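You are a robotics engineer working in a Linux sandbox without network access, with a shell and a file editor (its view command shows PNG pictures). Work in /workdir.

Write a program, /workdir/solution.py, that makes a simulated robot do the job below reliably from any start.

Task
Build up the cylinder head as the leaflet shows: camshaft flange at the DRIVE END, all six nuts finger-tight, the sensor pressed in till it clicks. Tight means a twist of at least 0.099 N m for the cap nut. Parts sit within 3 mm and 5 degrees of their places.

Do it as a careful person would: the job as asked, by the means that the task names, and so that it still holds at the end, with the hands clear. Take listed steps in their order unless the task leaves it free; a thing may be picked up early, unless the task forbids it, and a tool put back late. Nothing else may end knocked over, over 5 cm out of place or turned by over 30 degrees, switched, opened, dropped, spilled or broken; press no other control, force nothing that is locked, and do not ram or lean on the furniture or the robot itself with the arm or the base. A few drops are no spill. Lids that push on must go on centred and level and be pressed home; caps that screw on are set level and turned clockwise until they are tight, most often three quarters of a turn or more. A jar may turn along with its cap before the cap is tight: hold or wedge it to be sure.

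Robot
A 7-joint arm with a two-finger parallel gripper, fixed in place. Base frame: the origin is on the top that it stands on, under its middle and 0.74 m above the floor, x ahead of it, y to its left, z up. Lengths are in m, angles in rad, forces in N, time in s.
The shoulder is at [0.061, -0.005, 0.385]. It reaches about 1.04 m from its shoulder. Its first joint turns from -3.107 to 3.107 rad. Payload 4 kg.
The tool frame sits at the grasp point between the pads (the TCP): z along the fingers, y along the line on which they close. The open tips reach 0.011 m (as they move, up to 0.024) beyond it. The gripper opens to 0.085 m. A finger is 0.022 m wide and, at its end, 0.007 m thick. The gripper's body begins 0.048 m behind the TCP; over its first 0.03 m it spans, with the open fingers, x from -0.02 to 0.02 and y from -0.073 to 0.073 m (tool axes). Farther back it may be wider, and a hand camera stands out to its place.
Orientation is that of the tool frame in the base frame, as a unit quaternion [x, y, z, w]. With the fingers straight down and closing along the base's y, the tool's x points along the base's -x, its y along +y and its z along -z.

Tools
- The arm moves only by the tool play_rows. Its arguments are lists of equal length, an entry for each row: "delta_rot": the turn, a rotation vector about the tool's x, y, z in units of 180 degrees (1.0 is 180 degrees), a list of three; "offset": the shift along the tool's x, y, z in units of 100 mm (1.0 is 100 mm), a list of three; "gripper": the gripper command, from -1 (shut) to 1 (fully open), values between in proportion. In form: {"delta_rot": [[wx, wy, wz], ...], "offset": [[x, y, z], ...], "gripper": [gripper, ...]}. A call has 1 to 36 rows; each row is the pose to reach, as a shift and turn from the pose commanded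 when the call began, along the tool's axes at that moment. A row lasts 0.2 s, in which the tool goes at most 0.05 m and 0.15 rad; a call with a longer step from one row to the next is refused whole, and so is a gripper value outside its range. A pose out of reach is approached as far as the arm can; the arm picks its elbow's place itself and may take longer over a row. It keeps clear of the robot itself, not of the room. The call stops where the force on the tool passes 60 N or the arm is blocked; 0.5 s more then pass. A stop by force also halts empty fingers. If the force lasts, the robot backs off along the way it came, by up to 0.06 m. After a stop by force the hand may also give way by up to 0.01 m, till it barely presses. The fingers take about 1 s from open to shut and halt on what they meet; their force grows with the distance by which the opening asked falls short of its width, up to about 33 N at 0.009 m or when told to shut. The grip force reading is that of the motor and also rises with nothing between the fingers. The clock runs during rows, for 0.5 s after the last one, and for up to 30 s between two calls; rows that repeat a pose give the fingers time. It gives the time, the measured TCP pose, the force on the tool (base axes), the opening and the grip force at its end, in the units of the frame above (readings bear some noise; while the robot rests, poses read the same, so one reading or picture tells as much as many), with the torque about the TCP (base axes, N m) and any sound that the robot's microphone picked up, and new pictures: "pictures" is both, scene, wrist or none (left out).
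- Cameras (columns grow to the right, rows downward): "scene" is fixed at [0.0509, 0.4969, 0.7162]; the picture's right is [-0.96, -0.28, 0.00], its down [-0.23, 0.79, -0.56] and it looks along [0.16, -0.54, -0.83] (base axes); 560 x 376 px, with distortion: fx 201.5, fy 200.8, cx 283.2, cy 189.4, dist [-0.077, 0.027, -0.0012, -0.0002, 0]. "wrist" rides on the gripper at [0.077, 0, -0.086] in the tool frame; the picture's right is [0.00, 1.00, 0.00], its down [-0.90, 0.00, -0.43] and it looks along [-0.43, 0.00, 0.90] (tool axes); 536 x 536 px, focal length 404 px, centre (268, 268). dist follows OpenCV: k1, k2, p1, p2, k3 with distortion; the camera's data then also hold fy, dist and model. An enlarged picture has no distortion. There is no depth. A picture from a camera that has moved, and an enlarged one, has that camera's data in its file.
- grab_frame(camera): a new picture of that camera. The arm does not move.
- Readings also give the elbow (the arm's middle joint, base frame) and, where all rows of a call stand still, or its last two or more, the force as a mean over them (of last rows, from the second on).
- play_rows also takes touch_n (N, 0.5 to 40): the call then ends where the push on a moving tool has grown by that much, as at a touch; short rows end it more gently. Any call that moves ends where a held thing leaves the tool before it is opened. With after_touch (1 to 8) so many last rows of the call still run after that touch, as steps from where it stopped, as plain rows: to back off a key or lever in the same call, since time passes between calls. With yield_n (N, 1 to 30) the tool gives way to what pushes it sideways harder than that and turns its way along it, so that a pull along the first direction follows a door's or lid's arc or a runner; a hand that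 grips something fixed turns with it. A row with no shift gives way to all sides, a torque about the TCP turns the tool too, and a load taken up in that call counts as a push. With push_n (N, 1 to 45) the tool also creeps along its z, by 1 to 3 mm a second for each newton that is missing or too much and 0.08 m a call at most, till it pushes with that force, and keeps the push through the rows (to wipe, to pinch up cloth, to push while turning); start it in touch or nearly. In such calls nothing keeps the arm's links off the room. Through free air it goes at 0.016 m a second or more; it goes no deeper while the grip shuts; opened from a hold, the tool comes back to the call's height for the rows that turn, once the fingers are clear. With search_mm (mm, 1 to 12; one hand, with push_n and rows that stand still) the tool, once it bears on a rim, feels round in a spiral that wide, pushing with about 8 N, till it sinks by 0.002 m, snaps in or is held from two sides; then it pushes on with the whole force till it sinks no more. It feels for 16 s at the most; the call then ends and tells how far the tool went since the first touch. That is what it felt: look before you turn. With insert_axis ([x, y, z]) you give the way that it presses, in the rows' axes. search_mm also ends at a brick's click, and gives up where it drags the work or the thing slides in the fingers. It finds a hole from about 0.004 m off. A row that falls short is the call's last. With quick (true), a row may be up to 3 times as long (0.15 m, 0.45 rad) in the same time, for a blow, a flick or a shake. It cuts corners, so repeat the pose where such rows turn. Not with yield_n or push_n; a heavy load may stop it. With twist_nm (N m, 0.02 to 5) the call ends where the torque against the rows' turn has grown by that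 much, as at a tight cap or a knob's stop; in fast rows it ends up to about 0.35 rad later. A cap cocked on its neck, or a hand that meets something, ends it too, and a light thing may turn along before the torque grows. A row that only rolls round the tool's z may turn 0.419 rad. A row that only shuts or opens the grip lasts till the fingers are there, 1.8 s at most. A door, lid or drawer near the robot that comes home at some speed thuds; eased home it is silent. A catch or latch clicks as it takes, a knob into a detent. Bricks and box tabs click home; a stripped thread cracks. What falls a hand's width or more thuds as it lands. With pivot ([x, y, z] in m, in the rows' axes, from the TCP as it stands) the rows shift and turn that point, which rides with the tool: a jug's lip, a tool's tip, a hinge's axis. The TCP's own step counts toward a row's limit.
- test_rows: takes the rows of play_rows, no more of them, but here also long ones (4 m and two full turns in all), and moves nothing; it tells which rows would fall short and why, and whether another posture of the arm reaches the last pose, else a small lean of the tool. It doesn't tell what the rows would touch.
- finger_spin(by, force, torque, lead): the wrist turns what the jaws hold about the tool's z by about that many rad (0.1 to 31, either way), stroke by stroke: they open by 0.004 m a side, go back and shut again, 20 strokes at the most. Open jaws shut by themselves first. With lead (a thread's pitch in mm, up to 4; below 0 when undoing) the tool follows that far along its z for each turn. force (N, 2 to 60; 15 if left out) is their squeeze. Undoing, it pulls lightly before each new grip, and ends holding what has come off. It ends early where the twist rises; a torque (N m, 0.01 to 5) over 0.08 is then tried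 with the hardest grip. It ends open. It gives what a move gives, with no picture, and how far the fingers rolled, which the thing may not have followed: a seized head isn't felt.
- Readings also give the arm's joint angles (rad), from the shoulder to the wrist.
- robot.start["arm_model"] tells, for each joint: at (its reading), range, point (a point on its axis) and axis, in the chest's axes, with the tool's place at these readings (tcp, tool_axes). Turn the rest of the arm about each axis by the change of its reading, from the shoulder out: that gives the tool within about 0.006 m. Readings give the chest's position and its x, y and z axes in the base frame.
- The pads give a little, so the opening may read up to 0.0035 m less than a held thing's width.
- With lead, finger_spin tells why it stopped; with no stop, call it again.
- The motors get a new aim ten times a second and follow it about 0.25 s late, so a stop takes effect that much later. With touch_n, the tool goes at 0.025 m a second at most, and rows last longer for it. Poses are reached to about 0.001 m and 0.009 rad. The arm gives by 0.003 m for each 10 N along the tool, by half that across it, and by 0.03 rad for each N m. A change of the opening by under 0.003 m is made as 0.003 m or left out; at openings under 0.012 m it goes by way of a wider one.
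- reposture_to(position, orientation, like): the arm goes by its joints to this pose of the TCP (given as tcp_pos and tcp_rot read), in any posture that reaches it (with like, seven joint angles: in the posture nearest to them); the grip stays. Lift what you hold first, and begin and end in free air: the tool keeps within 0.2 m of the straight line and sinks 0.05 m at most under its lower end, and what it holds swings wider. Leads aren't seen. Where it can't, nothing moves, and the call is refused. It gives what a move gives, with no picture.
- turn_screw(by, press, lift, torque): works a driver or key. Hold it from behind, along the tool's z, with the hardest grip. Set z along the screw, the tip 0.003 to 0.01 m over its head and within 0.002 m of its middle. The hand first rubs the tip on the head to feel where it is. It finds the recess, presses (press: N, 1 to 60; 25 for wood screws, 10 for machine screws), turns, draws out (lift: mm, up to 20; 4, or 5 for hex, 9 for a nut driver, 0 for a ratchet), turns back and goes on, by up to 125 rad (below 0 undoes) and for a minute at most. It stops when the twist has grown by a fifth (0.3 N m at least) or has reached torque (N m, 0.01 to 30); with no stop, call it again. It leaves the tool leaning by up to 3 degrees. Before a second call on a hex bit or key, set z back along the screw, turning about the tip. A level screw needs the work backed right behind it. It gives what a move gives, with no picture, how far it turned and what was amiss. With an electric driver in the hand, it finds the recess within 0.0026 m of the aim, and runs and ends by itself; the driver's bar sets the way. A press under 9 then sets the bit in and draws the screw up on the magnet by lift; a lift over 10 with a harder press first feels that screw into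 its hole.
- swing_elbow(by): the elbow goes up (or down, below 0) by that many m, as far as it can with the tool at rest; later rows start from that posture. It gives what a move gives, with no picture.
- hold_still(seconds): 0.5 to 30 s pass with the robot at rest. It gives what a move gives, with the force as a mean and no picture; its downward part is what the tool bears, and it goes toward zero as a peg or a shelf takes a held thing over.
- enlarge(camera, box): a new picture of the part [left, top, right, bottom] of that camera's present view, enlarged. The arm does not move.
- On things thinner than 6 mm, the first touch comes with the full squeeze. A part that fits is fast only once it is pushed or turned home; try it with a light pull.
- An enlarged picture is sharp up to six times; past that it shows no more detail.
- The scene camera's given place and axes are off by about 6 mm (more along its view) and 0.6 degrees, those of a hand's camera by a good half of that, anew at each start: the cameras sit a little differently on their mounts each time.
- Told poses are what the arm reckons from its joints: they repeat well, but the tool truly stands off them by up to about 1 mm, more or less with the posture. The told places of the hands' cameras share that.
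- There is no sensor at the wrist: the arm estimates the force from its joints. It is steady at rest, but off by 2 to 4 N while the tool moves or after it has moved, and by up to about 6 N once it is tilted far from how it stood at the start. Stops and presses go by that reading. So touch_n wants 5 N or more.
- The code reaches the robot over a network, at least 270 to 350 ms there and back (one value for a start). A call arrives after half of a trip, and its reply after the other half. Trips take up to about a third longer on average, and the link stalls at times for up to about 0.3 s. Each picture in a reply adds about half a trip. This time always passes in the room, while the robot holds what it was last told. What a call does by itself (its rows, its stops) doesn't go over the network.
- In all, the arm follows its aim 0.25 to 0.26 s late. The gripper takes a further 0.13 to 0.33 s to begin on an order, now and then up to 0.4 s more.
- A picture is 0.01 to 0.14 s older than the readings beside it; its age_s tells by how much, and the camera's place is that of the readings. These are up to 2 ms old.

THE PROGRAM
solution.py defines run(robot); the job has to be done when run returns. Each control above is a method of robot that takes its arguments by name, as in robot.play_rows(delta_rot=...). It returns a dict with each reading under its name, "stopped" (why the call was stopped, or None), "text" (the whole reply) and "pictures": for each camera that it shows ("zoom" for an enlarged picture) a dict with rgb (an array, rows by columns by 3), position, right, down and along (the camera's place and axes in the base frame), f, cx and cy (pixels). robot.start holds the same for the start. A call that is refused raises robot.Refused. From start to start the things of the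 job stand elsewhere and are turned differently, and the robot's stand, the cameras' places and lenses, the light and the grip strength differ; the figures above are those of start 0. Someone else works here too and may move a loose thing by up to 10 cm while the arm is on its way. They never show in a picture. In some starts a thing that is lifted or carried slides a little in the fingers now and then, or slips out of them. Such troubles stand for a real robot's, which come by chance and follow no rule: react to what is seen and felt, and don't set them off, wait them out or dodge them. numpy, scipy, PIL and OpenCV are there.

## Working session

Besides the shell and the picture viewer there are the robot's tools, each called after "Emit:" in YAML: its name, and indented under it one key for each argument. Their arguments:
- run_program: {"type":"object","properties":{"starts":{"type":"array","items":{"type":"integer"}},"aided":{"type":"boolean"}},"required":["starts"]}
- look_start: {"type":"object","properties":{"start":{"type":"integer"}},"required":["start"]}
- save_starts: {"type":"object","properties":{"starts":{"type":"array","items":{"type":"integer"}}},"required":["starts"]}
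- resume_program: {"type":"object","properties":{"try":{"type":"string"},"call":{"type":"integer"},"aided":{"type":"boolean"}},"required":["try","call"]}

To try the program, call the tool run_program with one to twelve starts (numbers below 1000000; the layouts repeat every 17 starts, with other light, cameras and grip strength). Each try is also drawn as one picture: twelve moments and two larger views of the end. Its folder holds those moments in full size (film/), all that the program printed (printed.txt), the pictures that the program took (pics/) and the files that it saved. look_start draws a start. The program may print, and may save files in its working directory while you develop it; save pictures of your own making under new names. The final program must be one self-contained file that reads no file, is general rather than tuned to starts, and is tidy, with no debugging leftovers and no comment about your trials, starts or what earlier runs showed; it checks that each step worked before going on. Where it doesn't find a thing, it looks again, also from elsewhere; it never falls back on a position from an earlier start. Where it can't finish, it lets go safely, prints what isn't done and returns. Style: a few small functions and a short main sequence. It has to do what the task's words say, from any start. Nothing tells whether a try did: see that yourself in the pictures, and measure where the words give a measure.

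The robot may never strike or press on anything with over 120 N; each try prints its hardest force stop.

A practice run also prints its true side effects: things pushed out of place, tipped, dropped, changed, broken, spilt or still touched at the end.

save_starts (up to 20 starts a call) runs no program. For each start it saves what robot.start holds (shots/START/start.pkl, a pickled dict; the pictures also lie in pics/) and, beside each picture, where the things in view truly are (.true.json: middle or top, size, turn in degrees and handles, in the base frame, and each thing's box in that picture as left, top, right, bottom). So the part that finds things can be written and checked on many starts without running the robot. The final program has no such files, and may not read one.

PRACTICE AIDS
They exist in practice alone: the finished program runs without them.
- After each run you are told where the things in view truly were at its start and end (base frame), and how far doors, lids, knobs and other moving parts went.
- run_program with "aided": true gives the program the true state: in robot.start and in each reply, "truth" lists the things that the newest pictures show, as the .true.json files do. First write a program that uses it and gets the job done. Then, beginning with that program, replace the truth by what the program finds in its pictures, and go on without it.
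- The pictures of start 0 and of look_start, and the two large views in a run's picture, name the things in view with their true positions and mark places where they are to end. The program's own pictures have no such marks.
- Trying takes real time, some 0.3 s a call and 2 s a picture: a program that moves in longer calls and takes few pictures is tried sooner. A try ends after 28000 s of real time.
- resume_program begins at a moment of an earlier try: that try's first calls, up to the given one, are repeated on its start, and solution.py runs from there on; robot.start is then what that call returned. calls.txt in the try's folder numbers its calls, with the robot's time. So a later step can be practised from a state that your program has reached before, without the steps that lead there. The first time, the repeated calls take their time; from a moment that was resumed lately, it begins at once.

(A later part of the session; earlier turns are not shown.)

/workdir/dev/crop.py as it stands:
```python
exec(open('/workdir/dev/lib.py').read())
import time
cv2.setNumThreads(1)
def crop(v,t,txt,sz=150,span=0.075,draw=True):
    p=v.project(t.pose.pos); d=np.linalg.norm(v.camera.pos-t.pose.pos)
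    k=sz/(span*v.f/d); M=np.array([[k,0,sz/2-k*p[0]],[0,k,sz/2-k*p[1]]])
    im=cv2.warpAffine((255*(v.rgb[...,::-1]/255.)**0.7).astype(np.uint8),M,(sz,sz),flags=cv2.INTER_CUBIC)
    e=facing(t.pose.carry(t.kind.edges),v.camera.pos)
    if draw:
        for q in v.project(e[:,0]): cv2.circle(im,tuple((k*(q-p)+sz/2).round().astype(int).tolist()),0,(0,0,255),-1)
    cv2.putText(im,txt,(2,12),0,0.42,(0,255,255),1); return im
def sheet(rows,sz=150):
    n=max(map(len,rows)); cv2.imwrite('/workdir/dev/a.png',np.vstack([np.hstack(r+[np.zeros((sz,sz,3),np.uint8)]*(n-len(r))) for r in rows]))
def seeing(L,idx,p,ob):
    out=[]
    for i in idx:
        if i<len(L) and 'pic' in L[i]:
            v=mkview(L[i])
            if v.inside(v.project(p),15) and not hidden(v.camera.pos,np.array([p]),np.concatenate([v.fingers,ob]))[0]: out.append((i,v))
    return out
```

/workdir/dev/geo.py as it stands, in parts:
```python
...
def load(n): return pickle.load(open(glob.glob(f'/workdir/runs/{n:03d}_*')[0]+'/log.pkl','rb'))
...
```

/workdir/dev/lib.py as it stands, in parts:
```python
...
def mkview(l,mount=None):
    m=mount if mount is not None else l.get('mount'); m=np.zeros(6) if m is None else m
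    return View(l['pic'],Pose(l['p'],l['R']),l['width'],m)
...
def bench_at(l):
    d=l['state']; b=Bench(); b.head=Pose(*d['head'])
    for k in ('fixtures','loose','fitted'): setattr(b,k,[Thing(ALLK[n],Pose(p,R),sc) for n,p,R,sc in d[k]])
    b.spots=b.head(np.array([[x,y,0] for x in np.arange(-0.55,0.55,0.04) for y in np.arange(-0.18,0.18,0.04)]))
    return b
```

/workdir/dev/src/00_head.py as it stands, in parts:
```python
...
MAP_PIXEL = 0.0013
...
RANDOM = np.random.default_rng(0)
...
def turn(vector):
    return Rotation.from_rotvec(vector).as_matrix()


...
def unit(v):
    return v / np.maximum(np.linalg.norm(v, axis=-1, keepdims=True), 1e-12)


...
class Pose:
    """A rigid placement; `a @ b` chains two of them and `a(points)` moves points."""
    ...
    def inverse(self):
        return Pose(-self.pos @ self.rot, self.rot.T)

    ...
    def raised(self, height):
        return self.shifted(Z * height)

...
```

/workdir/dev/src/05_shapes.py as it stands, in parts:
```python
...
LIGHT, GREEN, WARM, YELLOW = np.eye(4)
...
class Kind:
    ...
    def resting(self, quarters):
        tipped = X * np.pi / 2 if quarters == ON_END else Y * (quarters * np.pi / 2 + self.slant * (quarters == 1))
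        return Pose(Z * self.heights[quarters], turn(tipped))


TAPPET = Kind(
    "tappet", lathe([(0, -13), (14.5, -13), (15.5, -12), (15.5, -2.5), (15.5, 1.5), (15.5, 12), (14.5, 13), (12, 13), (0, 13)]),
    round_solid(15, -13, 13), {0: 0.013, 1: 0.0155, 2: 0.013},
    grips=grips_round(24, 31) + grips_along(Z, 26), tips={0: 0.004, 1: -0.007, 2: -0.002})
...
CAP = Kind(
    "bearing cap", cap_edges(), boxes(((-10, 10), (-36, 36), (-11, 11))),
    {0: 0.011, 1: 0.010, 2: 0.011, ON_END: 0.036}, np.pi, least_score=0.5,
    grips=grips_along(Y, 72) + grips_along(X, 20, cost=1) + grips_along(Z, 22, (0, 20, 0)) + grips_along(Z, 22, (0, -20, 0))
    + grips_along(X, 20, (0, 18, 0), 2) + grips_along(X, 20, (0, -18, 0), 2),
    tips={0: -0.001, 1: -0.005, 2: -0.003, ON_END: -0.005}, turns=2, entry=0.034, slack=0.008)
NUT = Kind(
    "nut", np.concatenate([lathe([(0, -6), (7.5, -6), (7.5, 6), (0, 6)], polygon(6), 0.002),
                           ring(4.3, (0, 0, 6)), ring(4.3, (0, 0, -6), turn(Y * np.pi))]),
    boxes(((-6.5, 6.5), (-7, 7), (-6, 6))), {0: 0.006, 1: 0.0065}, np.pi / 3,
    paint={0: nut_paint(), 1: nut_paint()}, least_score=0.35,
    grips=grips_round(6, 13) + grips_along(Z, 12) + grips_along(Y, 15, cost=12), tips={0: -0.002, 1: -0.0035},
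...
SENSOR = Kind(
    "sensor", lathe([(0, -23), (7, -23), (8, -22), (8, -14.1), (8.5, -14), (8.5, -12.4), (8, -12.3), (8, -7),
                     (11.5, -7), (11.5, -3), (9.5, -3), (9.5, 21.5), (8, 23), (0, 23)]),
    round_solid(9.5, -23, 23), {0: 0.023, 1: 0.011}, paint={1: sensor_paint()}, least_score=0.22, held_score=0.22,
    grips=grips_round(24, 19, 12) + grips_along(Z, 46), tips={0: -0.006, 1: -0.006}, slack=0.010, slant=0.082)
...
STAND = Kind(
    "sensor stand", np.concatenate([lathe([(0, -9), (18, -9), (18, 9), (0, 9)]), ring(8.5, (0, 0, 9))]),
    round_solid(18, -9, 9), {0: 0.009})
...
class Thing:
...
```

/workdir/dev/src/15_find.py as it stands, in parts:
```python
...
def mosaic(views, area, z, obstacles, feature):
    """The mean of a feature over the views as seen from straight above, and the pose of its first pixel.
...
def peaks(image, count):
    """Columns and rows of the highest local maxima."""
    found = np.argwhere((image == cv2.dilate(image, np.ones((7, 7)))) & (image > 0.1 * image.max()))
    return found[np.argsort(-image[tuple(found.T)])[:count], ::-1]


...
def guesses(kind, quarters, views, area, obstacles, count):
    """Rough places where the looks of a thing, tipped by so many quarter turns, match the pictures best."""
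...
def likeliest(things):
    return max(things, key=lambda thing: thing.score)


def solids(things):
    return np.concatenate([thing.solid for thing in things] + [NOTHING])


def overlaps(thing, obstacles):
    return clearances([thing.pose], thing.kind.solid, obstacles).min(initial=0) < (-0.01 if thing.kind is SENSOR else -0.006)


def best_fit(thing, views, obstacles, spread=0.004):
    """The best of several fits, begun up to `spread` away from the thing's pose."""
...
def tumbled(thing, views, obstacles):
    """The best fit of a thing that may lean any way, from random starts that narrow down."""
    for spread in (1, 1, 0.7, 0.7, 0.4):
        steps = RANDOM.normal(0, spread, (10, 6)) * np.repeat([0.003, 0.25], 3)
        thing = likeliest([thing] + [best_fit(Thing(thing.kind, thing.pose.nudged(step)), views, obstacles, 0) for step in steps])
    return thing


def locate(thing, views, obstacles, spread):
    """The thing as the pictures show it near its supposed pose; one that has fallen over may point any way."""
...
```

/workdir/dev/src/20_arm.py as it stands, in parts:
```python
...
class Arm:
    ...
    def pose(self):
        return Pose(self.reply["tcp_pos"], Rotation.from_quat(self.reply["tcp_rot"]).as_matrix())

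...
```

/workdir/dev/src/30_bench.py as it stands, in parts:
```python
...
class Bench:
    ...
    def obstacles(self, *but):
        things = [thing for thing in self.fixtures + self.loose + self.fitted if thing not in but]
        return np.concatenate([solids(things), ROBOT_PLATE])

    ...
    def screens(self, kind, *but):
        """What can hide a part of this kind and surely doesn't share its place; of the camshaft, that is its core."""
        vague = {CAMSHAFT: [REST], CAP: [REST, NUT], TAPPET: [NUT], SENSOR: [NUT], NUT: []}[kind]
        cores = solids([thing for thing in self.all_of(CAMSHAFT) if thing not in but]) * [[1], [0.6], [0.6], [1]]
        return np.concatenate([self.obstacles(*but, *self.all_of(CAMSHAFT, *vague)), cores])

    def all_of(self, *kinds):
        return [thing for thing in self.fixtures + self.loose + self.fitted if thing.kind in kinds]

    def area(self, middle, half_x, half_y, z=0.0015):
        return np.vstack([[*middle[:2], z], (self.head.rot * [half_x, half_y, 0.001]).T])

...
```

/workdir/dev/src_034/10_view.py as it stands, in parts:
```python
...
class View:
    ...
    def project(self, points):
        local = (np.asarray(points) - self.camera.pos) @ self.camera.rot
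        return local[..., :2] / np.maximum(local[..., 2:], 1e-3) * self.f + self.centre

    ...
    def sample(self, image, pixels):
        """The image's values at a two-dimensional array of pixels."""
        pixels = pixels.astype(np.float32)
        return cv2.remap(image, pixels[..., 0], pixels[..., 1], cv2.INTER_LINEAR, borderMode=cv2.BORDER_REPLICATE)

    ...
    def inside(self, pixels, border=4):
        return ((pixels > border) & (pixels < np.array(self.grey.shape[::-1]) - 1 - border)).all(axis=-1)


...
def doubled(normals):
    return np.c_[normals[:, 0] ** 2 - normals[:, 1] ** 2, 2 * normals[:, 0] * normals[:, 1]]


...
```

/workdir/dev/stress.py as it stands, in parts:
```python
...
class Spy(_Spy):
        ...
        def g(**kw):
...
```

Emit:
run_program:
  starts: [11,15]
  aided: true

```text
start 11: the program ran to its end; ended at 1169 s after 522 calls; force stops 0; side effects: none; picture: runs/035_start11/film.png
truly, at the start (base frame, m): bucket tappet middle [0.382, -0.397, 0.013], turned 49.0 degrees; bucket tappet middle [0.041, -0.469, 0.015], turned 36.0 degrees; bucket tappet middle [0.308, -0.457, 0.013], turned 94.0 degrees; bucket tappet middle [0.207, -0.585, 0.013], turned 87.0 degrees; bucket tappet middle [0.018, -0.316, 0.013], turned -56.0 degrees; bucket tappet middle [0.373, -0.225, 0.013], turned -163.0 degrees; bucket tappet middle [0.08, -0.553, 0.013], turned 10.0 degrees; bucket tappet middle [0.07, -0.195, 0.013], turned -105.0 degrees; camshaft middle [0.453, -0.24, 0.034], turned 45.0 degrees; bearing cap middle [0.576, -0.003, 0.013], turned 81.0 degrees; bearing cap middle [0.499, 0.084, 0.013], turned 158.0 degrees; bearing cap middle [0.76, 0.051, 0.014], turned -38.0 degrees; cap nut middle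 [0.579, 0.134, 0.009], turned 31.0 degrees; cap nut middle [0.599, 0.066, 0.009], turned 87.0 degrees; cap nut middle [0.647, 0.041, 0.009], turned -144.0 degrees; cap nut middle [0.765, 0.124, 0.006], turned -31.0 degrees
truly, at the end (base frame, m): bucket tappet middle [0.397, -0.063, 0.092], turned 154.0 degrees; bucket tappet middle [0.314, -0.145, 0.092], turned 49.0 degrees; bucket tappet middle [0.289, -0.171, 0.092], turned 7.0 degrees; bucket tappet middle [0.447, -0.012, 0.092], turned 118.0 degrees; bucket tappet middle [0.238, -0.221, 0.092], turned -68.0 degrees; bucket tappet middle [0.422, -0.038, 0.092], turned -90.0 degrees; bucket tappet middle [0.264, -0.196, 0.092], turned 147.0 degrees; bucket tappet middle [0.371, -0.089, 0.092], turned -16.0 degrees; camshaft middle [0.334, -0.126, 0.131], turned 45.0 degrees; bearing cap middle [0.211, -0.25, 0.142], turned 45.0 degrees; bearing cap middle [0.476, 0.017, 0.142], turned 45.0 degrees; bearing cap middle [0.344, -0.117, 0.142], turned 45.0 degrees; cap nut middle [0.599, 0.066, 0.009], turned 87.0 degrees; cap nut middle [0.647, 0.041, 0.009], turned -144.0 degrees; cap nut middle [0.765, 0.124, 0.006], turned -31.0 degrees; camshaft sensor middle [0.402, 0.008, 0.102], turned -168.0 degrees
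RECOVERED bearing cap 1
DROP bearing cap row 3/19 [264,34,220]
the bearing cap slipped out of the fingers; trying again
RECOVERED bearing cap 1
DROP sensor row 3/7 [-304,-142,80]
the sensor slipped out of the fingers; trying again
RECOVERED sensor 1
The cylinder head is built up.
 real 1129 calls 522

start 15: the program ran to its end; ended at 3092 s after 1072 calls; force stops 0; side effects: none; picture: runs/035_start15/film.png
truly, at the start (base frame, m): bucket tappet middle [0.468, -0.135, 0.016], turned -94.0 degrees; bucket tappet middle [0.399, -0.065, 0.016], turned 16.0 degrees; bucket tappet middle [0.433, -0.306, 0.013], turned 105.0 degrees; bucket tappet middle [0.36, -0.164, 0.016], turned -143.0 degrees; bucket tappet middle [0.539, 0.116, 0.013], turned -103.0 degrees; bucket tappet middle [0.196, -0.138, 0.013], turned -25.0 degrees; bucket tappet middle [0.28, -0.193, 0.016], turned -123.0 degrees; bucket tappet middle [0.334, -0.276, 0.013], turned -97.0 degrees; camshaft middle [0.466, 0.189, 0.034], turned 92.0 degrees; bearing cap middle [0.393, 0.452, 0.012], turned -93.0 degrees; bearing cap middle [0.466, 0.567, 0.014], turned 177.0 degrees; bearing cap middle [0.503, 0.686, 0.011], turned -73.0 degrees; cap nut middle [0.309, 0.589, 0.009], turned -67.0 degrees; cap nut middle [0.411, 0.716, 0.006], turned -78.0 degrees; cap nut middle [0.37, 0.598, 0.009], turned -12.0 degrees; sensor stand middle [0.342, -0.077, 0.012], turned 90.0 degrees
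truly, at the end (base frame, m): bucket tappet middle [0.325, 0.098, 0.092], turned -27.0 degrees; bucket tappet middle [0.325, 0.322, 0.092], turned 163.0 degrees; bucket tappet middle [0.325, 0.17, 0.092], turned -4.0 degrees; bucket tappet middle [0.325, 0.134, 0.092], turned -96.0 degrees; bucket tappet middle [0.389, -0.053, 0.018], turned -178.0 degrees; camshaft middle [0.325, 0.198, 0.131], turned 90.0 degrees; bearing cap middle [0.325, 0.023, 0.142], turned -90.0 degrees; bearing cap middle [0.459, 0.309, 0.031], turned 143.0 degrees; bearing cap middle [0.325, 0.211, 0.142], turned 90.0 degrees; cap nut middle [0.411, 0.517, 0.009], turned -34.0 degrees; cap nut middle [0.416, 0.574, 0.009], turned 83.0 degrees; cap nut middle [0.309, 0.589, 0.009], turned -67.0 degrees; cap nut middle [0.411, 0.716, 0.006], turned -78.0 degrees; cap nut middle [0.37, 0.598, 0.009], turned -12.0 degrees; camshaft sensor middle [0.368, -0.01, 0.011], turned 29.0 degrees; sensor stand middle [0.34, -0.08, 0.012], turned 92.0 degrees
the sensor did not come up with the fingers; trying again
the sensor did not come up with the fingers; trying again
the fingers met something above the sensor; trying again
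the fingers met something above the sensor; trying again
the fingers met something above the sensor; trying again
the fingers met something above the sensor; trying again
GAVEUP sensor gave up searching [('[-221,-43,11]', 95)] pics 335 391
The cylinder head is built up.
 real 3764 calls 1072
```

```bash
cd /workdir; cat > dev/m.sh <<'E'
#!/bin/bash
# dev/m.sh run : mishaps beyond plain recovered drops
for d in /workdir/runs/$(printf %03d $1)_start*; do f=$d/out.txt; echo "== ${d##*start} drops $(grep -c ^DROP $f) slips $(grep -c 'slipped out' $f) unwinds $(grep -c 'g<unwind' $f)"; grep -n -v "^ " $f | grep -v -E "slipped out|RECOVERED [a-z ]* [01]$|DROP|built up" | sed 's/; trying again//; s/the //g; s/bearing //g; s/gave up searching//' | awk -F: '{k=$2; if(k==p){c++}else{if(p!="")printf "%s%s | ", l, (c>1?" x"c:""); l=$0; c=1} p=k} END{if(l)print l}' | cut -c1-900; done
E
chmod +x dev/m.sh; dev/m.sh 35
```

```text
== 11 drops 8 slips 8 unwinds 0
== 15 drops 7 slips 10 unwinds 0
96:tappet did not come up with fingers | 276:RECOVERED tappet 4 | 365:tappet is not where it was x3 | 499:RECOVERED tappet 4 | 567:tappet is not home | 610:tappet is not where it was x8 | 908:GAVEUP tappet  [('[-252,-16,18]', 77)] pics 117 197 | 1079:cap is not where it was x8 | 1400:GAVEUP cap  [('[98,-134,31]', 47)] pics 231 332 | 1442:sensor did not come up with fingers x4 | 1562:fingers met something above sensor x4 | 1643:GAVEUP sensor  [('[-221,-43,11]', 95)] pics 335 391
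```

```bash
cd /workdir; export OMP_NUM_THREADS=1 OPENBLAS_NUM_THREADS=1; cat > dev/t.py <<'E'
exec(open('dev/crop.py').read())
rows=[]; L=load(35,15)
for s,p,idx in ((15,(-252,-16,18),range(20,201)),(15,(98,-134,31),range(232,336)),(15,(-228,-30,11),range(335,345))):
    b=bench_at(L[idx[5]]); P=b.head(np.array(p)/1000)
    S=seeing(L,idx,P,solids(b.fixtures[:1]))
    t=Thing(NUT,Pose(P)); pick=S[1:4]+S[-3:]
    rows.append([crop(v,t,f'{s}:{i}',180,0.14,False) for i,v in pick])
sheet(rows,180)
E
python3 dev/t.py; sed -n 40,280p runs/035_start15/out.txt | grep -E "^[A-Za-z]|plan|strays|grip" | sed 's/ j\[[^]]*\]//; s/F\[[^]]*\]//; s/; trying again//; s/ n1 t[0-9]*//' | cut -c1-90 | head -48
```

```text
  [34] g<grip  H[-485.4,-8.5,41.9] L0  w30.7 e4 mean force: [-1.02, -0.5, 0.8]
DROP tappet row 7/21 [-304,-98,90]
the tappet slipped out of the fingers
 strays []
 plan tappet q0 [-296,-100,16] ax[2,-8,100] s0.66 c4 w31 True True
  [51] g<grip  H[-296.3,-101.7,45.4] L0  w30.4 e4 mean force: [-0.13, -0.4, 0.41]
  [58] g<grip  H[-147.8,0.1,121.3] L1  w41.3 e4 mean force: [0.59, -0.92, -0.01]
RECOVERED tappet 1
 plan tappet q0 [-345,-142,16] ax[0,0,100] s0.59 c1 w31 True True
  [66] g<grip  H[-345.3,-142.9,45.1] L0  w0.0 e1 mean force: [-0.15, 0.05, 0.24]
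  [67] g<grip  H[-345.3,-142.9,45.0] L0  w47.2 e1 mean force: [-0.15, 0.05, 0.22]
the tappet did not come up with the fingers
 strays []
 plan tappet q0 [-360,-90,17] ax[0,0,100] s0.63 c2 w31 True True
  [81] g<grip  H[-360.8,-91.3,45.7] L0  w30.4 e-1 mean force: [-0.62, -1.05, 0.09]
  [87] g<grip  H[-112.0,-0.6,121.3] L0  w41.3 e-4 mean force: [-0.7, 0.5, 0.68]
 plan tappet q0 [-348,128,13] ax[0,0,100] s0.58 c8 w31 True True
  [95] g<grip  H[-351.1,127.0,43.1] L15  w30.7 e-1 mean force: [0.15, -0.06, 0.99]
DROP tappet row 15/30 [-200,-114,111]
the tappet slipped out of the fingers
 strays []
 plan tappet q0 [-187,-107,13] ax[-2,-9,100] s0.64 c10 w31 True True
  [112] g<grip  H[-187.8,-108.4,42.3] L0  w30.7 e2 mean force: [-0.61, -1.42, 1.02]
the tappet slipped out of the fingers
 strays []
 plan tappet q0 [-222,-110,14] ax[0,0,100] s0.46 c1 w31 True True
 plan tappet q2 [-222,-110,14] ax[0,0,-100] s0.46 c5 w31 True False
  [129] g<grip  H[-222.0,-109.9,36.1] L0  w30.4 e3 mean force: [-0.83, 1.55, -0.2]
the tappet slipped out of the fingers
 strays []
 plan tappet q1 [-367,-130,18] ax[11,-99,0] s0.51 c17 w31 True False
  [153] g<grip  H[-371.0,-139.0,35.2] L47  w30.4 e2 mean force: [-2.23, -0.35, -0.11]
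  [157] g<grip  H[-439.5,-135.6,27.8] L45  w41.3 e-8 mean force: [-0.07, -1.4, 1.43]
 plan tappet q0 [-422,-131,19] ax[0,0,100] s0.00 c2 w31 True True
  [165] g<grip  H[-422.1,-130.9,45.7] L0  w30.4 e-4 mean force: [-0.55, 0.06, 0.07]
the tappet slipped out of the fingers
 strays []
 plan tappet q0 [-285,-125,17] ax[0,0,100] s0.66 c2 w31 True True
  [180] g<grip  H[-284.9,-126.0,45.7] L0  w30.7 e3 mean force: [-0.18, -1.39, 1.17]
  [186] g<grip  H[-76.5,-0.7,121.4] L1  w40.3 e-2 mean force: [0.17, -1.31, 0.39]
RECOVERED tappet 4
 plan tappet q0 [-515,-108,13] ax[0,0,100] s0.57 c1 w31 True True
```

View /workdir/dev/a.png

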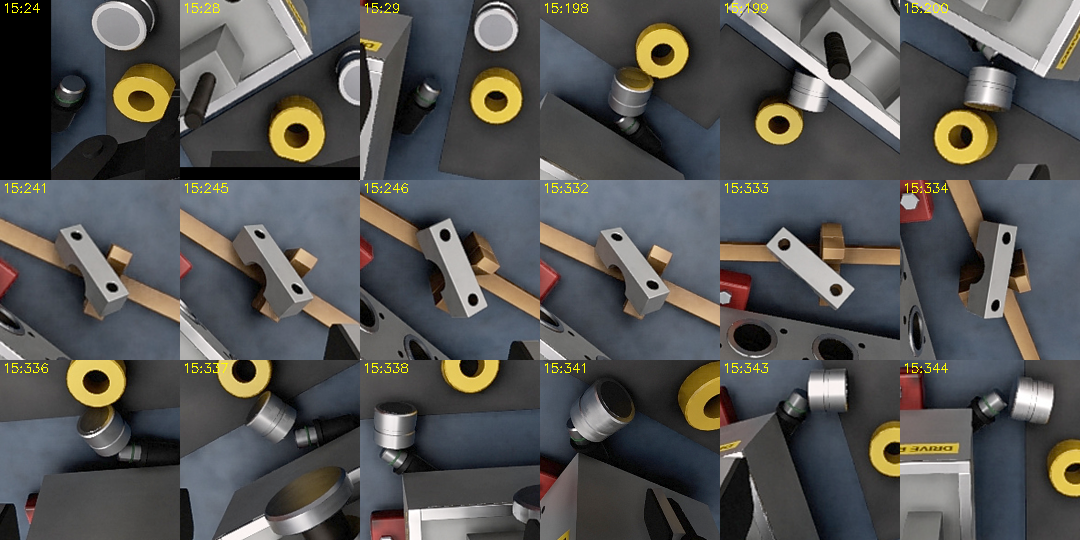

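```bash
cd /workdir; export OMP_NUM_THREADS=1 OPENBLAS_NUM_THREADS=1; sed -n 280,610p runs/035_start15/out.txt | grep -E "^[A-Za-z]|plan|strays|find.*\[|pic .*(approach|inspect|insert)" | sed 's/ j\[[^]]*\]//; s/ ax\[[^]]*\]//g; s/; trying again//; s/ n1 t[0-9]*//; s/tappet//' | cut -c1-110 | head -44; cat > dev/t.py <<'E'
exec(open('dev/crop.py').read())
def D(b,t): return f'q{t.quarters} {np.round(b.head.inverse()(t.pose.pos)*1000).astype(int).tolist()} s{t.score:.2f}'
L=load(35,15)
I=[i for i in range(20,120) for q in L[i].get('truth') or [] if q['name']=='bucket tappet' and abs(q.get('tilt',0)-77)<3][:3]
for idx in (I,(198,199,200)):
    b=bench_at(L[idx[0]]); V=[mkview(L[i]) for i in idx]; ob=b.screens(TAPPET)
    t=Thing(TAPPET,b.head@Pose([-0.252,-0.016,0.0015])@TAPPET.resting(1))
    G=guesses(TAPPET,1,V,b.area(t.pose.pos,0.18,0.18),ob,40)
    print(idx,[(k,D(b,g),overlaps(g,ob)) for k,g in enumerate(G) if np.linalg.norm(g.pose.pos-t.pose.pos)<0.02])
    print(D(b,locate(t,V,ob,0)),D(b,locate(t,V,b.screens(TAPPET,*b.all_of(SENSOR,STAND)),0)))
E
python3 dev/t.py
```

```text
  [191] pic 51 approach
 find :  q0 [-516,-108,15] s0.63
DROP  row 8/27 [-302,-112,90]
the  slipped out of the fingers
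 find :  q0 [-342,-112,16] s0.65
 find :  q1 [-152,-55,111] s0.41
 strays []
 plan  q0 [-342,-112,16] s0.65 c1 w31 True True
  [207] pic 55 approach
 find :  q0 [-342,-112,18] s0.61
  [214] pic 56 insert
  [219] pic 57 inspect
RECOVERED  1
 plan  q0 [-403,45,15] s0.55 c1 w31 True True
  [221] pic 58 approach
 find :  q0 [-403,45,17] s0.62
DROP  row 7/19 [-164,-116,121]
the  slipped out of the fingers
 find :  q1 [-249,-21,24] s0.46
 find :  q0 [-104,-13,113] s0.45;  q0 [-72,-15,115] s0.44
 strays []
 plan  q1 [-249,-14,24] s0.46 c14 w26 True False
  [243] pic 65 approach
the  is not where it was
 find :  q0 [-121,-4,113] s0.47;  q0 [-93,-4,117] s0.40
 find :  q1 [-250,-20,31] s0.41
 find :  q1 [-57,-7,126] s0.41;  q0 [-124,-6,120] s0.41
 find :  q0 [-113,-7,117] s0.52;  q0 [-80,-10,116] s0.44
 find :  q2 [-147,-6,120] s0.55;  q0 [-113,-10,123] s0.52;  q0 [-83,-11,125] s0.45
 strays [('[-252,-16,18]', 77)]
 plan  q2 [-147,-6,120] s0.55 c24 w31 True False
  [268] pic 77 approach
the  is not where it was
 find :  q0 [-39,-5,114] s0.49
 strays [('[-252,-16,18]', 77)]
 plan  q0 [-39,-5,114] s0.49 c3 w31 True True
  [277] pic 81 approach
 find :  q0 [-30,1,113] s0.50
 plan  q0 [-30,1,113] s0.49 c5 w31 True True
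  [285] pic 85 approach
the  is not where it was
 find :  q1 [-10,-150,17] s0.41;  q1 [92,-86,17] s0.41
 find :  q0 [108,0,105] s0.50;  q1 [109,48,110] s0.40
 find :  q1 [92,-84,24] s0.41
[59, 60, 61] [(0, 'q1 [-250, -18, 17] s0.10', np.True_), (1, 'q1 [-245, -17, 17] s0.08', np.True_), (2, 'q1 [-249, -24, 17] s0.07', np.True_)]
q1 [-261, -7, 17] s0.00 q1 [-250, -13, 17] s0.47
(198, 199, 200) [(1, 'q1 [-251, -15, 17] s0.06', np.True_), (8, 'q1 [-256, -4, 17] s0.03', np.True_)]
q1 [-261, -7, 17] s0.00 q1 [-250, -15, 18] s0.49
```

```bash
cd /workdir; export OMP_NUM_THREADS=1 OPENBLAS_NUM_THREADS=1; sed -n '/^def edge_field/,/^class View/p;/^class View/,/^def match/p' dev/src/10_view.py | head -75; cat > dev/t.py <<'E'
exec(open('dev/crop.py').read())
def D(b,t): return f'q{t.quarters} {np.round(b.head.inverse()(t.pose.pos)*1000).astype(int).tolist()} s{t.score:.2f}'
L=load(35,15)
I=[i for i in range(231,336) for q in L[i].get('truth') or [] if q['name']=='bearing cap' and abs(q.get('tilt',0)-47)<3]
print(I)
for idx in (I[:3],):
    b=bench_at(L[idx[0]]); V=[mkview(L[i]) for i in idx]; ob=b.screens(CAP); P=b.head([0.098,-0.134,0.031])
    for z in (0,0.016,0.03):
      for q in (0,1,3):
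        G=guesses(CAP,q,V,b.area(P,0.18,0.18,z),ob,8)
        print(z,q,[(k,D(b,g),D(b,best_fit(g,V,ob,0))) for k,g in enumerate(G) if np.linalg.norm((g.pose.pos-P)[:2])<0.035][:2])
E
python3 dev/t.py | sed "s/, /,/g; s/'//g"
```

```text
class View:
    """A picture of the hand camera; `mount` corrects the camera's told place and axes."""

    def __init__(self, picture, tool, width, mount):
        self.rgb = picture["rgb"]
        self.grey = self.rgb.mean(axis=2, dtype=np.float32)
        self.field, self.tones = edge_field(self.rgb), tones(self.rgb)
        self.fingers = tool.carry(hand_boxes(width)[:-1])
        axes = np.array([picture[k] for k in ("right", "down", "along")]).T
        self.told = Pose(picture["position"], Rotation.from_matrix(axes).as_matrix())
        self.f, self.centre = picture["f"], np.array([picture["cx"], picture["cy"]]) - 0.5
        self.correct(mount)

    def correct(self, mount):
        self.camera = self.told @ Pose().nudged(mount)

    def project(self, points):
        local = (np.asarray(points) - self.camera.pos) @ self.camera.rot
        return local[..., :2] / np.maximum(local[..., 2:], 1e-3) * self.f + self.centre

    def on_plane(self, pixels, z):
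        flat = (np.asarray(pixels) - self.centre) / self.f
        rays = np.concatenate([flat, np.ones_like(flat[..., :1])], axis=-1) @ self.camera.rot.T
        return self.camera.pos + rays * (z - self.camera.pos[2]) / np.minimum(rays[..., 2:], -1e-3)

    def sample(self, image, pixels):
        """The image's values at a two-dimensional array of pixels."""
        pixels = pixels.astype(np.float32)
        return cv2.remap(image, pixels[..., 0], pixels[..., 1], cv2.INTER_LINEAR, borderMode=cv2.BORDER_REPLICATE)

    def from_above(self, corner, pixel, size):
        """The picture spread on the plane of `corner`, at so many metres a pixel."""
        local = self.camera.inverse() @ corner
        lens = np.array([[self.f, 0, self.centre[0]], [0, self.f, self.centre[1]], [0, 0, 1]])
        rgb = cv2.GaussianBlur(self.rgb, (0, 0), 0.3 * pixel * self.f / abs(self.camera.pos[2] - corner.pos[2]))
        return cv2.warpPerspective(rgb, lens @ np.c_[local.rot[:, :2] * pixel, local.pos], size,
                                   flags=cv2.INTER_LINEAR | cv2.WARP_INVERSE_MAP, borderMode=cv2.BORDER_REPLICATE)

    def inside(self, pixels, border=4):
        return ((pixels > border) & (pixels < np.array(self.grey.shape[::-1]) - 1 - border)).all(axis=-1)


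def edge_field(rgb):
def edge_field(rgb):
    """For each pixel a vector that is near 1 long on an edge and points along twice the angle of its normal."""
    """For each pixel a vector that is near 1 long on an edge and points along twice the angle of its normal."""
    image = cv2.GaussianBlur(rgb.astype(np.float32), (0, 0), 0.7)
    image = cv2.GaussianBlur(rgb.astype(np.float32), (0, 0), 0.7)
    gx, gy = cv2.Sobel(image, -1, 1, 0) / 8, cv2.Sobel(image, -1, 0, 1) / 8
    gx, gy = cv2.Sobel(image, -1, 1, 0) / 8, cv2.Sobel(image, -1, 0, 1) / 8
    field = np.dstack([(gx * gx - gy * gy).mean(axis=2), (2 * gx * gy).mean(axis=2)])
    field = np.dstack([(gx * gx - gy * gy).mean(axis=2), (2 * gx * gy).mean(axis=2)])
    return field / (cv2.dilate(np.hypot(field[..., 0], field[..., 1]), np.ones((3, 3))) + 6)[..., None]
    return field / (cv2.dilate(np.hypot(field[..., 0], field[..., 1]), np.ones((3, 3))) + 6)[..., None]




def tones(rgb):
def tones(rgb):
    """How light (logarithmic), green, warm and yellow each pixel is."""
    """How light (logarithmic), green, warm and yellow each pixel is."""
    red, green, blue = rgb.astype(np.float32).transpose(2, 0, 1)
    red, green, blue = rgb.astype(np.float32).transpose(2, 0, 1)
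    greener = (green - np.maximum(red, blue)).clip(0)
    greener = (green - np.maximum(red, blue)).clip(0)
    return np.dstack([np.log(((red + green + blue) / 3).clip(0, 200) + 10),
    return np.dstack([np.log(((red + green + blue) / 3).clip(0, 200) + 10),
                      (greener - cv2.blur(greener, (9, 9))).clip(0, 8) / 4, (red - blue) / (red + blue + 20),
                      (greener - cv2.blur(greener, (9, 9))).clip(0, 8) / 4, (red - blue) / (red + blue + 20),
                      (np.minimum(green, red) - blue - (red - green).clip(0)).clip(0) / (green + 30)])
                      (np.minimum(green, red) - blue - (red - green).clip(0)).clip(0) / (green + 30)])



[231,232,233,234,235,236,237,238,239,240,241,242,243,244,245,246,247,248,249,250,251,252,253,254,255,256,257,258,259,260,261,262,263,264,265,266,267,268,269,270,271,272,273,274,275,276,277,278,279,280,281,282,283,284,285,286,287,288,289,290,291,292,293,294,295,296,297,298,299,300,301,302,303,304,305,306,307,308,309,310,311,312,313,314,315,316,317,318,319,320,321,322,323,324,325,326,327,328,329,330,331,332,333,334,335]
0 0 []
0 1 []
0 3 []
0.016 0 []
0.016 1 []
0.016 3 []
0.03 0 []
0.03 1 []
0.03 3 []
```

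```bash
cd /workdir; export OMP_NUM_THREADS=1 OPENBLAS_NUM_THREADS=1; cat > dev/t.py <<'E'
exec(open('dev/crop.py').read())
def novelties(bench, views, area, z):
    (now, corner), (then, _) = (mosaic(some, area, z, bench.obstacles(), tones) for some in (views, bench.views))
    change = now - then
    change = cv2.GaussianBlur(np.abs(change - np.median(change, axis=(0, 1))) @ (LIGHT + 3 * YELLOW), (0, 0), 5)
    return change, corner(np.pad(peaks(change, 3), ((0, 0), (0, 1))) * MAP_PIXEL), now, then
rows=[]
for n,s,idx,p in ((35,15,(232,233,234),(98,-134,31)),(34,1,(96,97,98),(-88,-90,40)),(35,15,(59,60,61),(-252,-16,18))):
    L=load(n,s); b=bench_at(L[idx[0]]); V=[mkview(L[i]) for i in idx]; b.views=[mkview(L[i],L[20]['mount']) for i in range(13)]
    P=b.head(np.array(p)/1000); row=[]
    for z in (0.015,0.04):
        c,pk,now,then=novelties(b,V,b.area(P,0.18,0.18),z); print(s,z,np.round((pk-P)[:,:2]*1000).tolist())
        g=lambda a:cv2.resize(cv2.cvtColor(a.clip(0,255).astype(np.uint8),cv2.COLOR_GRAY2BGR),(180,180))
        row+=[g((now[...,0]-3)*105),g((then[...,0]-3)*105),g(c*250)]
    rows.append(row)
sheet(rows,180)
E
python3 dev/t.py
```

```text
15 0.015 [[-12.0, -37.0], [-8.0, -66.0], [-14.0, 6.0]]
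15 0.04 [[-10.0, -46.0], [-11.0, 25.0], [-6.0, -81.0]]
1 0.015 [[-178.0, 124.0], [-168.0, -42.0], [-171.0, -101.0]]
1 0.04 [[-170.0, -34.0], [-167.0, 110.0], [-140.0, -154.0]]
15 0.015 [[-96.0, 120.0], [-5.0, -5.0], [-94.0, 63.0]]
15 0.04 [[21.0, -34.0], [8.0, -45.0], [-96.0, 135.0]]
```

View /workdir/dev/a.png

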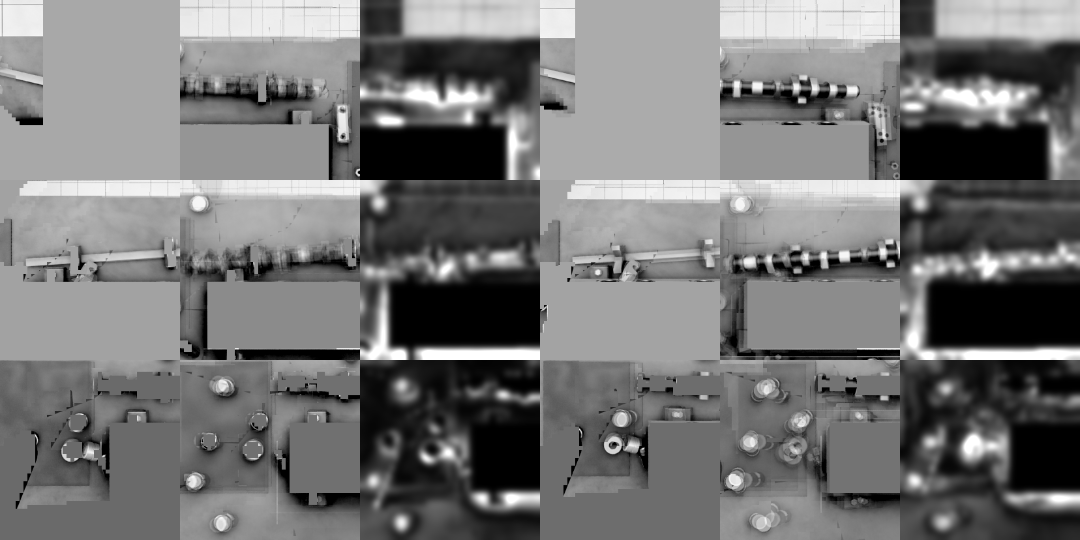

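```bash
cd /workdir; export OMP_NUM_THREADS=1 OPENBLAS_NUM_THREADS=1; cat > dev/t.py <<'E'
exec(open('dev/crop.py').read())
def D(b,t): return f'q{t.quarters} {np.round(b.head.inverse()(t.pose.pos)*1000).astype(int).tolist()} s{t.score:.2f}'
L=load(35,15)
I=[i for i in range(200,336) for q in L[i].get('truth') or [] if q['name']=='bearing cap' and abs(q.get('tilt',0)-47)<3]
def propped(cap, views, obstacles):
    starts=[Thing(CAP, cap.pose.raised(rise) @ Pose([0, slide, 0], turn(np.cross(Y, cap.pose.rot[2]) * pitch)))
            for pitch in (-0.8,-0.4,0.4,0.8) for slide in (-0.012,0,0.012) for rise in (-0.008,0,0.008)]
    return likeliest(best_fit(s,views,obstacles,0) for s in starts)
for idx in (I[:3],range(238,247)):
    b=bench_at(L[idx[0]]); V=[mkview(L[i]) for i in idx]; ob=b.screens(CAP); P=b.head([0.098,-0.134,0.031]); print(idx,[i for i,v in seeing(L,idx,P,ob)])
    for z in (0,0.016):
      for q in (0,1,3):
        G=guesses(CAP,q,V,b.area(P,0.18,0.18,z),ob,8); t0=time.time()
        G=[(k,g) for k,g in enumerate(G) if np.linalg.norm((g.pose.pos-P)[:2])<0.035][:2]
        print(z,q,[(k,D(b,g),D(b,best_fit(g,V,ob,0)),D(b,p),D(b,tumbled(p,V,ob))) for k,g in G for p in [propped(g,V,ob)]],round(time.time()-t0,1))
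E
python3 dev/t.py | sed "s/, /,/g; s/'//g"
```

```text
[217,218,219] [217,218,219]
0 0 [(1,q0 [99,-144,11] s0.03,q0 [98,-145,15] s0.25,q3 [98,-145,10] s0.29,q3 [97,-145,8] s0.29),(3,q0 [101,-138,11] s0.03,q0 [101,-138,14] s0.22,q0 [112,-143,12] s0.24,q3 [113,-141,13] s0.28)] 5.2
0 1 [] 0.0
0 3 [] 0.0
0.016 0 [(1,q0 [91,-137,27] s0.03,q0 [91,-137,26] s0.21,q3 [101,-142,36] s0.23,q3 [100,-140,31] s0.27),(7,q0 [100,-128,27] s0.02,q0 [101,-128,27] s0.20,q0 [101,-128,26] s0.17,q1 [100,-129,25] s0.27)] 5.3
0.016 1 [(4,q1 [97,-133,26] s0.03,q1 [97,-134,26] s0.23,q1 [97,-134,17] s0.24,q1 [98,-134,16] s0.28)] 2.7
0.016 3 [] 0.0
range(238,247) [240,241,245,246]
0 0 [(1,q0 [99,-141,11] s0.02,q0 [99,-141,14] s0.23,q0 [90,-137,22] s0.24,q3 [92,-140,27] s0.27)] 4.1
0 1 [] 0.0
0 3 [] 0.0
0.016 0 [(4,q0 [114,-149,27] s0.02,q0 [114,-149,26] s0.18,q0 [115,-148,28] s0.18,q0 [115,-144,27] s0.20)] 4.1
0.016 1 [] 0.0
0.016 3 [] 0.0
```

```bash
cd /workdir; export OMP_NUM_THREADS=1 OPENBLAS_NUM_THREADS=1; cat > dev/t.py <<'E'
exec(open('dev/crop.py').read())
def D(b,t): return f'{np.round(b.head.inverse()(t.pose.pos)*1000).astype(int).tolist()} t{np.degrees(np.arccos(t.pose.rot[2,2])):.0f} s{t.score:.2f}'
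def askew(thing, views, obstacles):
    edges, views = thing.kind.edges[::4], [view for view in views if view.inside(view.project(thing.pose.pos))]
    places, turns = RANDOM.normal(thing.pose.pos, 0.009, (6000, 3)), Rotation.random(6000, RANDOM)
    for spread in np.linspace(1, 0.3, 12):
        moved = (edges.reshape(-1, 3) @ turns.inv().as_matrix()).reshape(len(places), -1, 4, 3)
        points, total, count = moved[:, :, 0] + places[:, None], 0, 10
        for view in views:
            shown = (np.einsum("pnij,pnj->pni", moved[:, :, 2:], view.camera.pos - points) > 0).all(axis=2)
            pixels = view.project(points)
            ways = doubled(unit(view.project(points + 1e-4 * moved[:, :, 1]) - pixels))
            field = view.sample(cv2.GaussianBlur(view.field, (0, 0), B * spread), pixels)
            total, count = total - ((field * ways).sum(axis=2) * shown).sum(axis=1), count + shown.sum(axis=1)
        best = np.argsort(-total / count)[:100].repeat(15)
        steps = RANDOM.normal(0, spread, (1500, 6)) * (np.arange(1500)[:, None] % 15 > 0)
        places, turns = places[best] + 0.003 * steps[:, :3], Rotation.from_rotvec(0.15 * steps[:, 3:]) * turns[best]
    starts = [Thing(thing.kind, Pose(places[i], turns[i].as_matrix() @ turn(Y * roll))) for i in range(0, 90, 15) for roll in np.arange(4) * np.pi / 2]
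    return likeliest(best_fit(start, views, obstacles, 0) for start in starts)
B=float(sys.argv[1])
for n,s,idx,p in ((35,15,(217,218,219),(98,-134,31)),(35,15,range(238,247),(98,-134,31)),(34,1,(96,97,98),(-88,-90,40)),(34,1,(115,116,117),(-88,-90,40))):
    L=load(n,s); b=bench_at(L[idx[0]]); V=[mkview(L[i]) for i in idx]; ob=b.screens(CAP); P=b.head(np.array(p)/1000)
    for z,q in ((0.016,0),(0.016,1),(0,3)):
        G=guesses(CAP,q,V,b.area(P,0.18,0.18,z),ob,8); t0=time.time()
        G=[(k,g) for k,g in enumerate(G) if np.linalg.norm((g.pose.pos-P)[:2])<0.035][:2]
        print(s,z,q,[(k,D(b,askew(g,V,ob))) for k,g in G],round(time.time()-t0,1))
E
grep -n -A4 "^def doubled" dev/src/10_view.py; (python3 dev/t.py 1.5 > /tmp/a0 2>&1 &  python3 dev/t.py 3 > /tmp/a1 2>&1; wait); cat /tmp/a0 /tmp/a1 | sed "s/, /,/g; s/'//g" | tail -26
```

```text
62:def doubled(normals):
63-    return np.c_[normals[:, 0] ** 2 - normals[:, 1] ** 2, 2 * normals[:, 0] * normals[:, 1]]
64-
65-
66-def grown(mask, pixels):
Traceback (most recent call last):
  File "/workdir/dev/t.py",line 26,in <module>
    print(s,z,q,[(k,D(b,askew(g,V,ob))) for k,g in G],round(time.time()-t0,1))
                        ~~~~~^^^^^^^^
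  File "/workdir/dev/t.py",line 14,in askew
    total,count = total - ((field * ways).sum(axis=2) * shown).sum(axis=1),count + shown.sum(axis=1)
                             ~~~~~~^~~~~~
ValueError: operands could not be broadcast together with shapes (6000,160,2) (6000,4) 
Traceback (most recent call last):
  File "/workdir/dev/t.py",line 26,in <module>
    print(s,z,q,[(k,D(b,askew(g,V,ob))) for k,g in G],round(time.time()-t0,1))
                        ~~~~~^^^^^^^^
  File "/workdir/dev/t.py",line 14,in askew
    total,count = total - ((field * ways).sum(axis=2) * shown).sum(axis=1),count + shown.sum(axis=1)
                             ~~~~~~^~~~~~
ValueError: operands could not be broadcast together with shapes (6000,160,2) (6000,4) 
```

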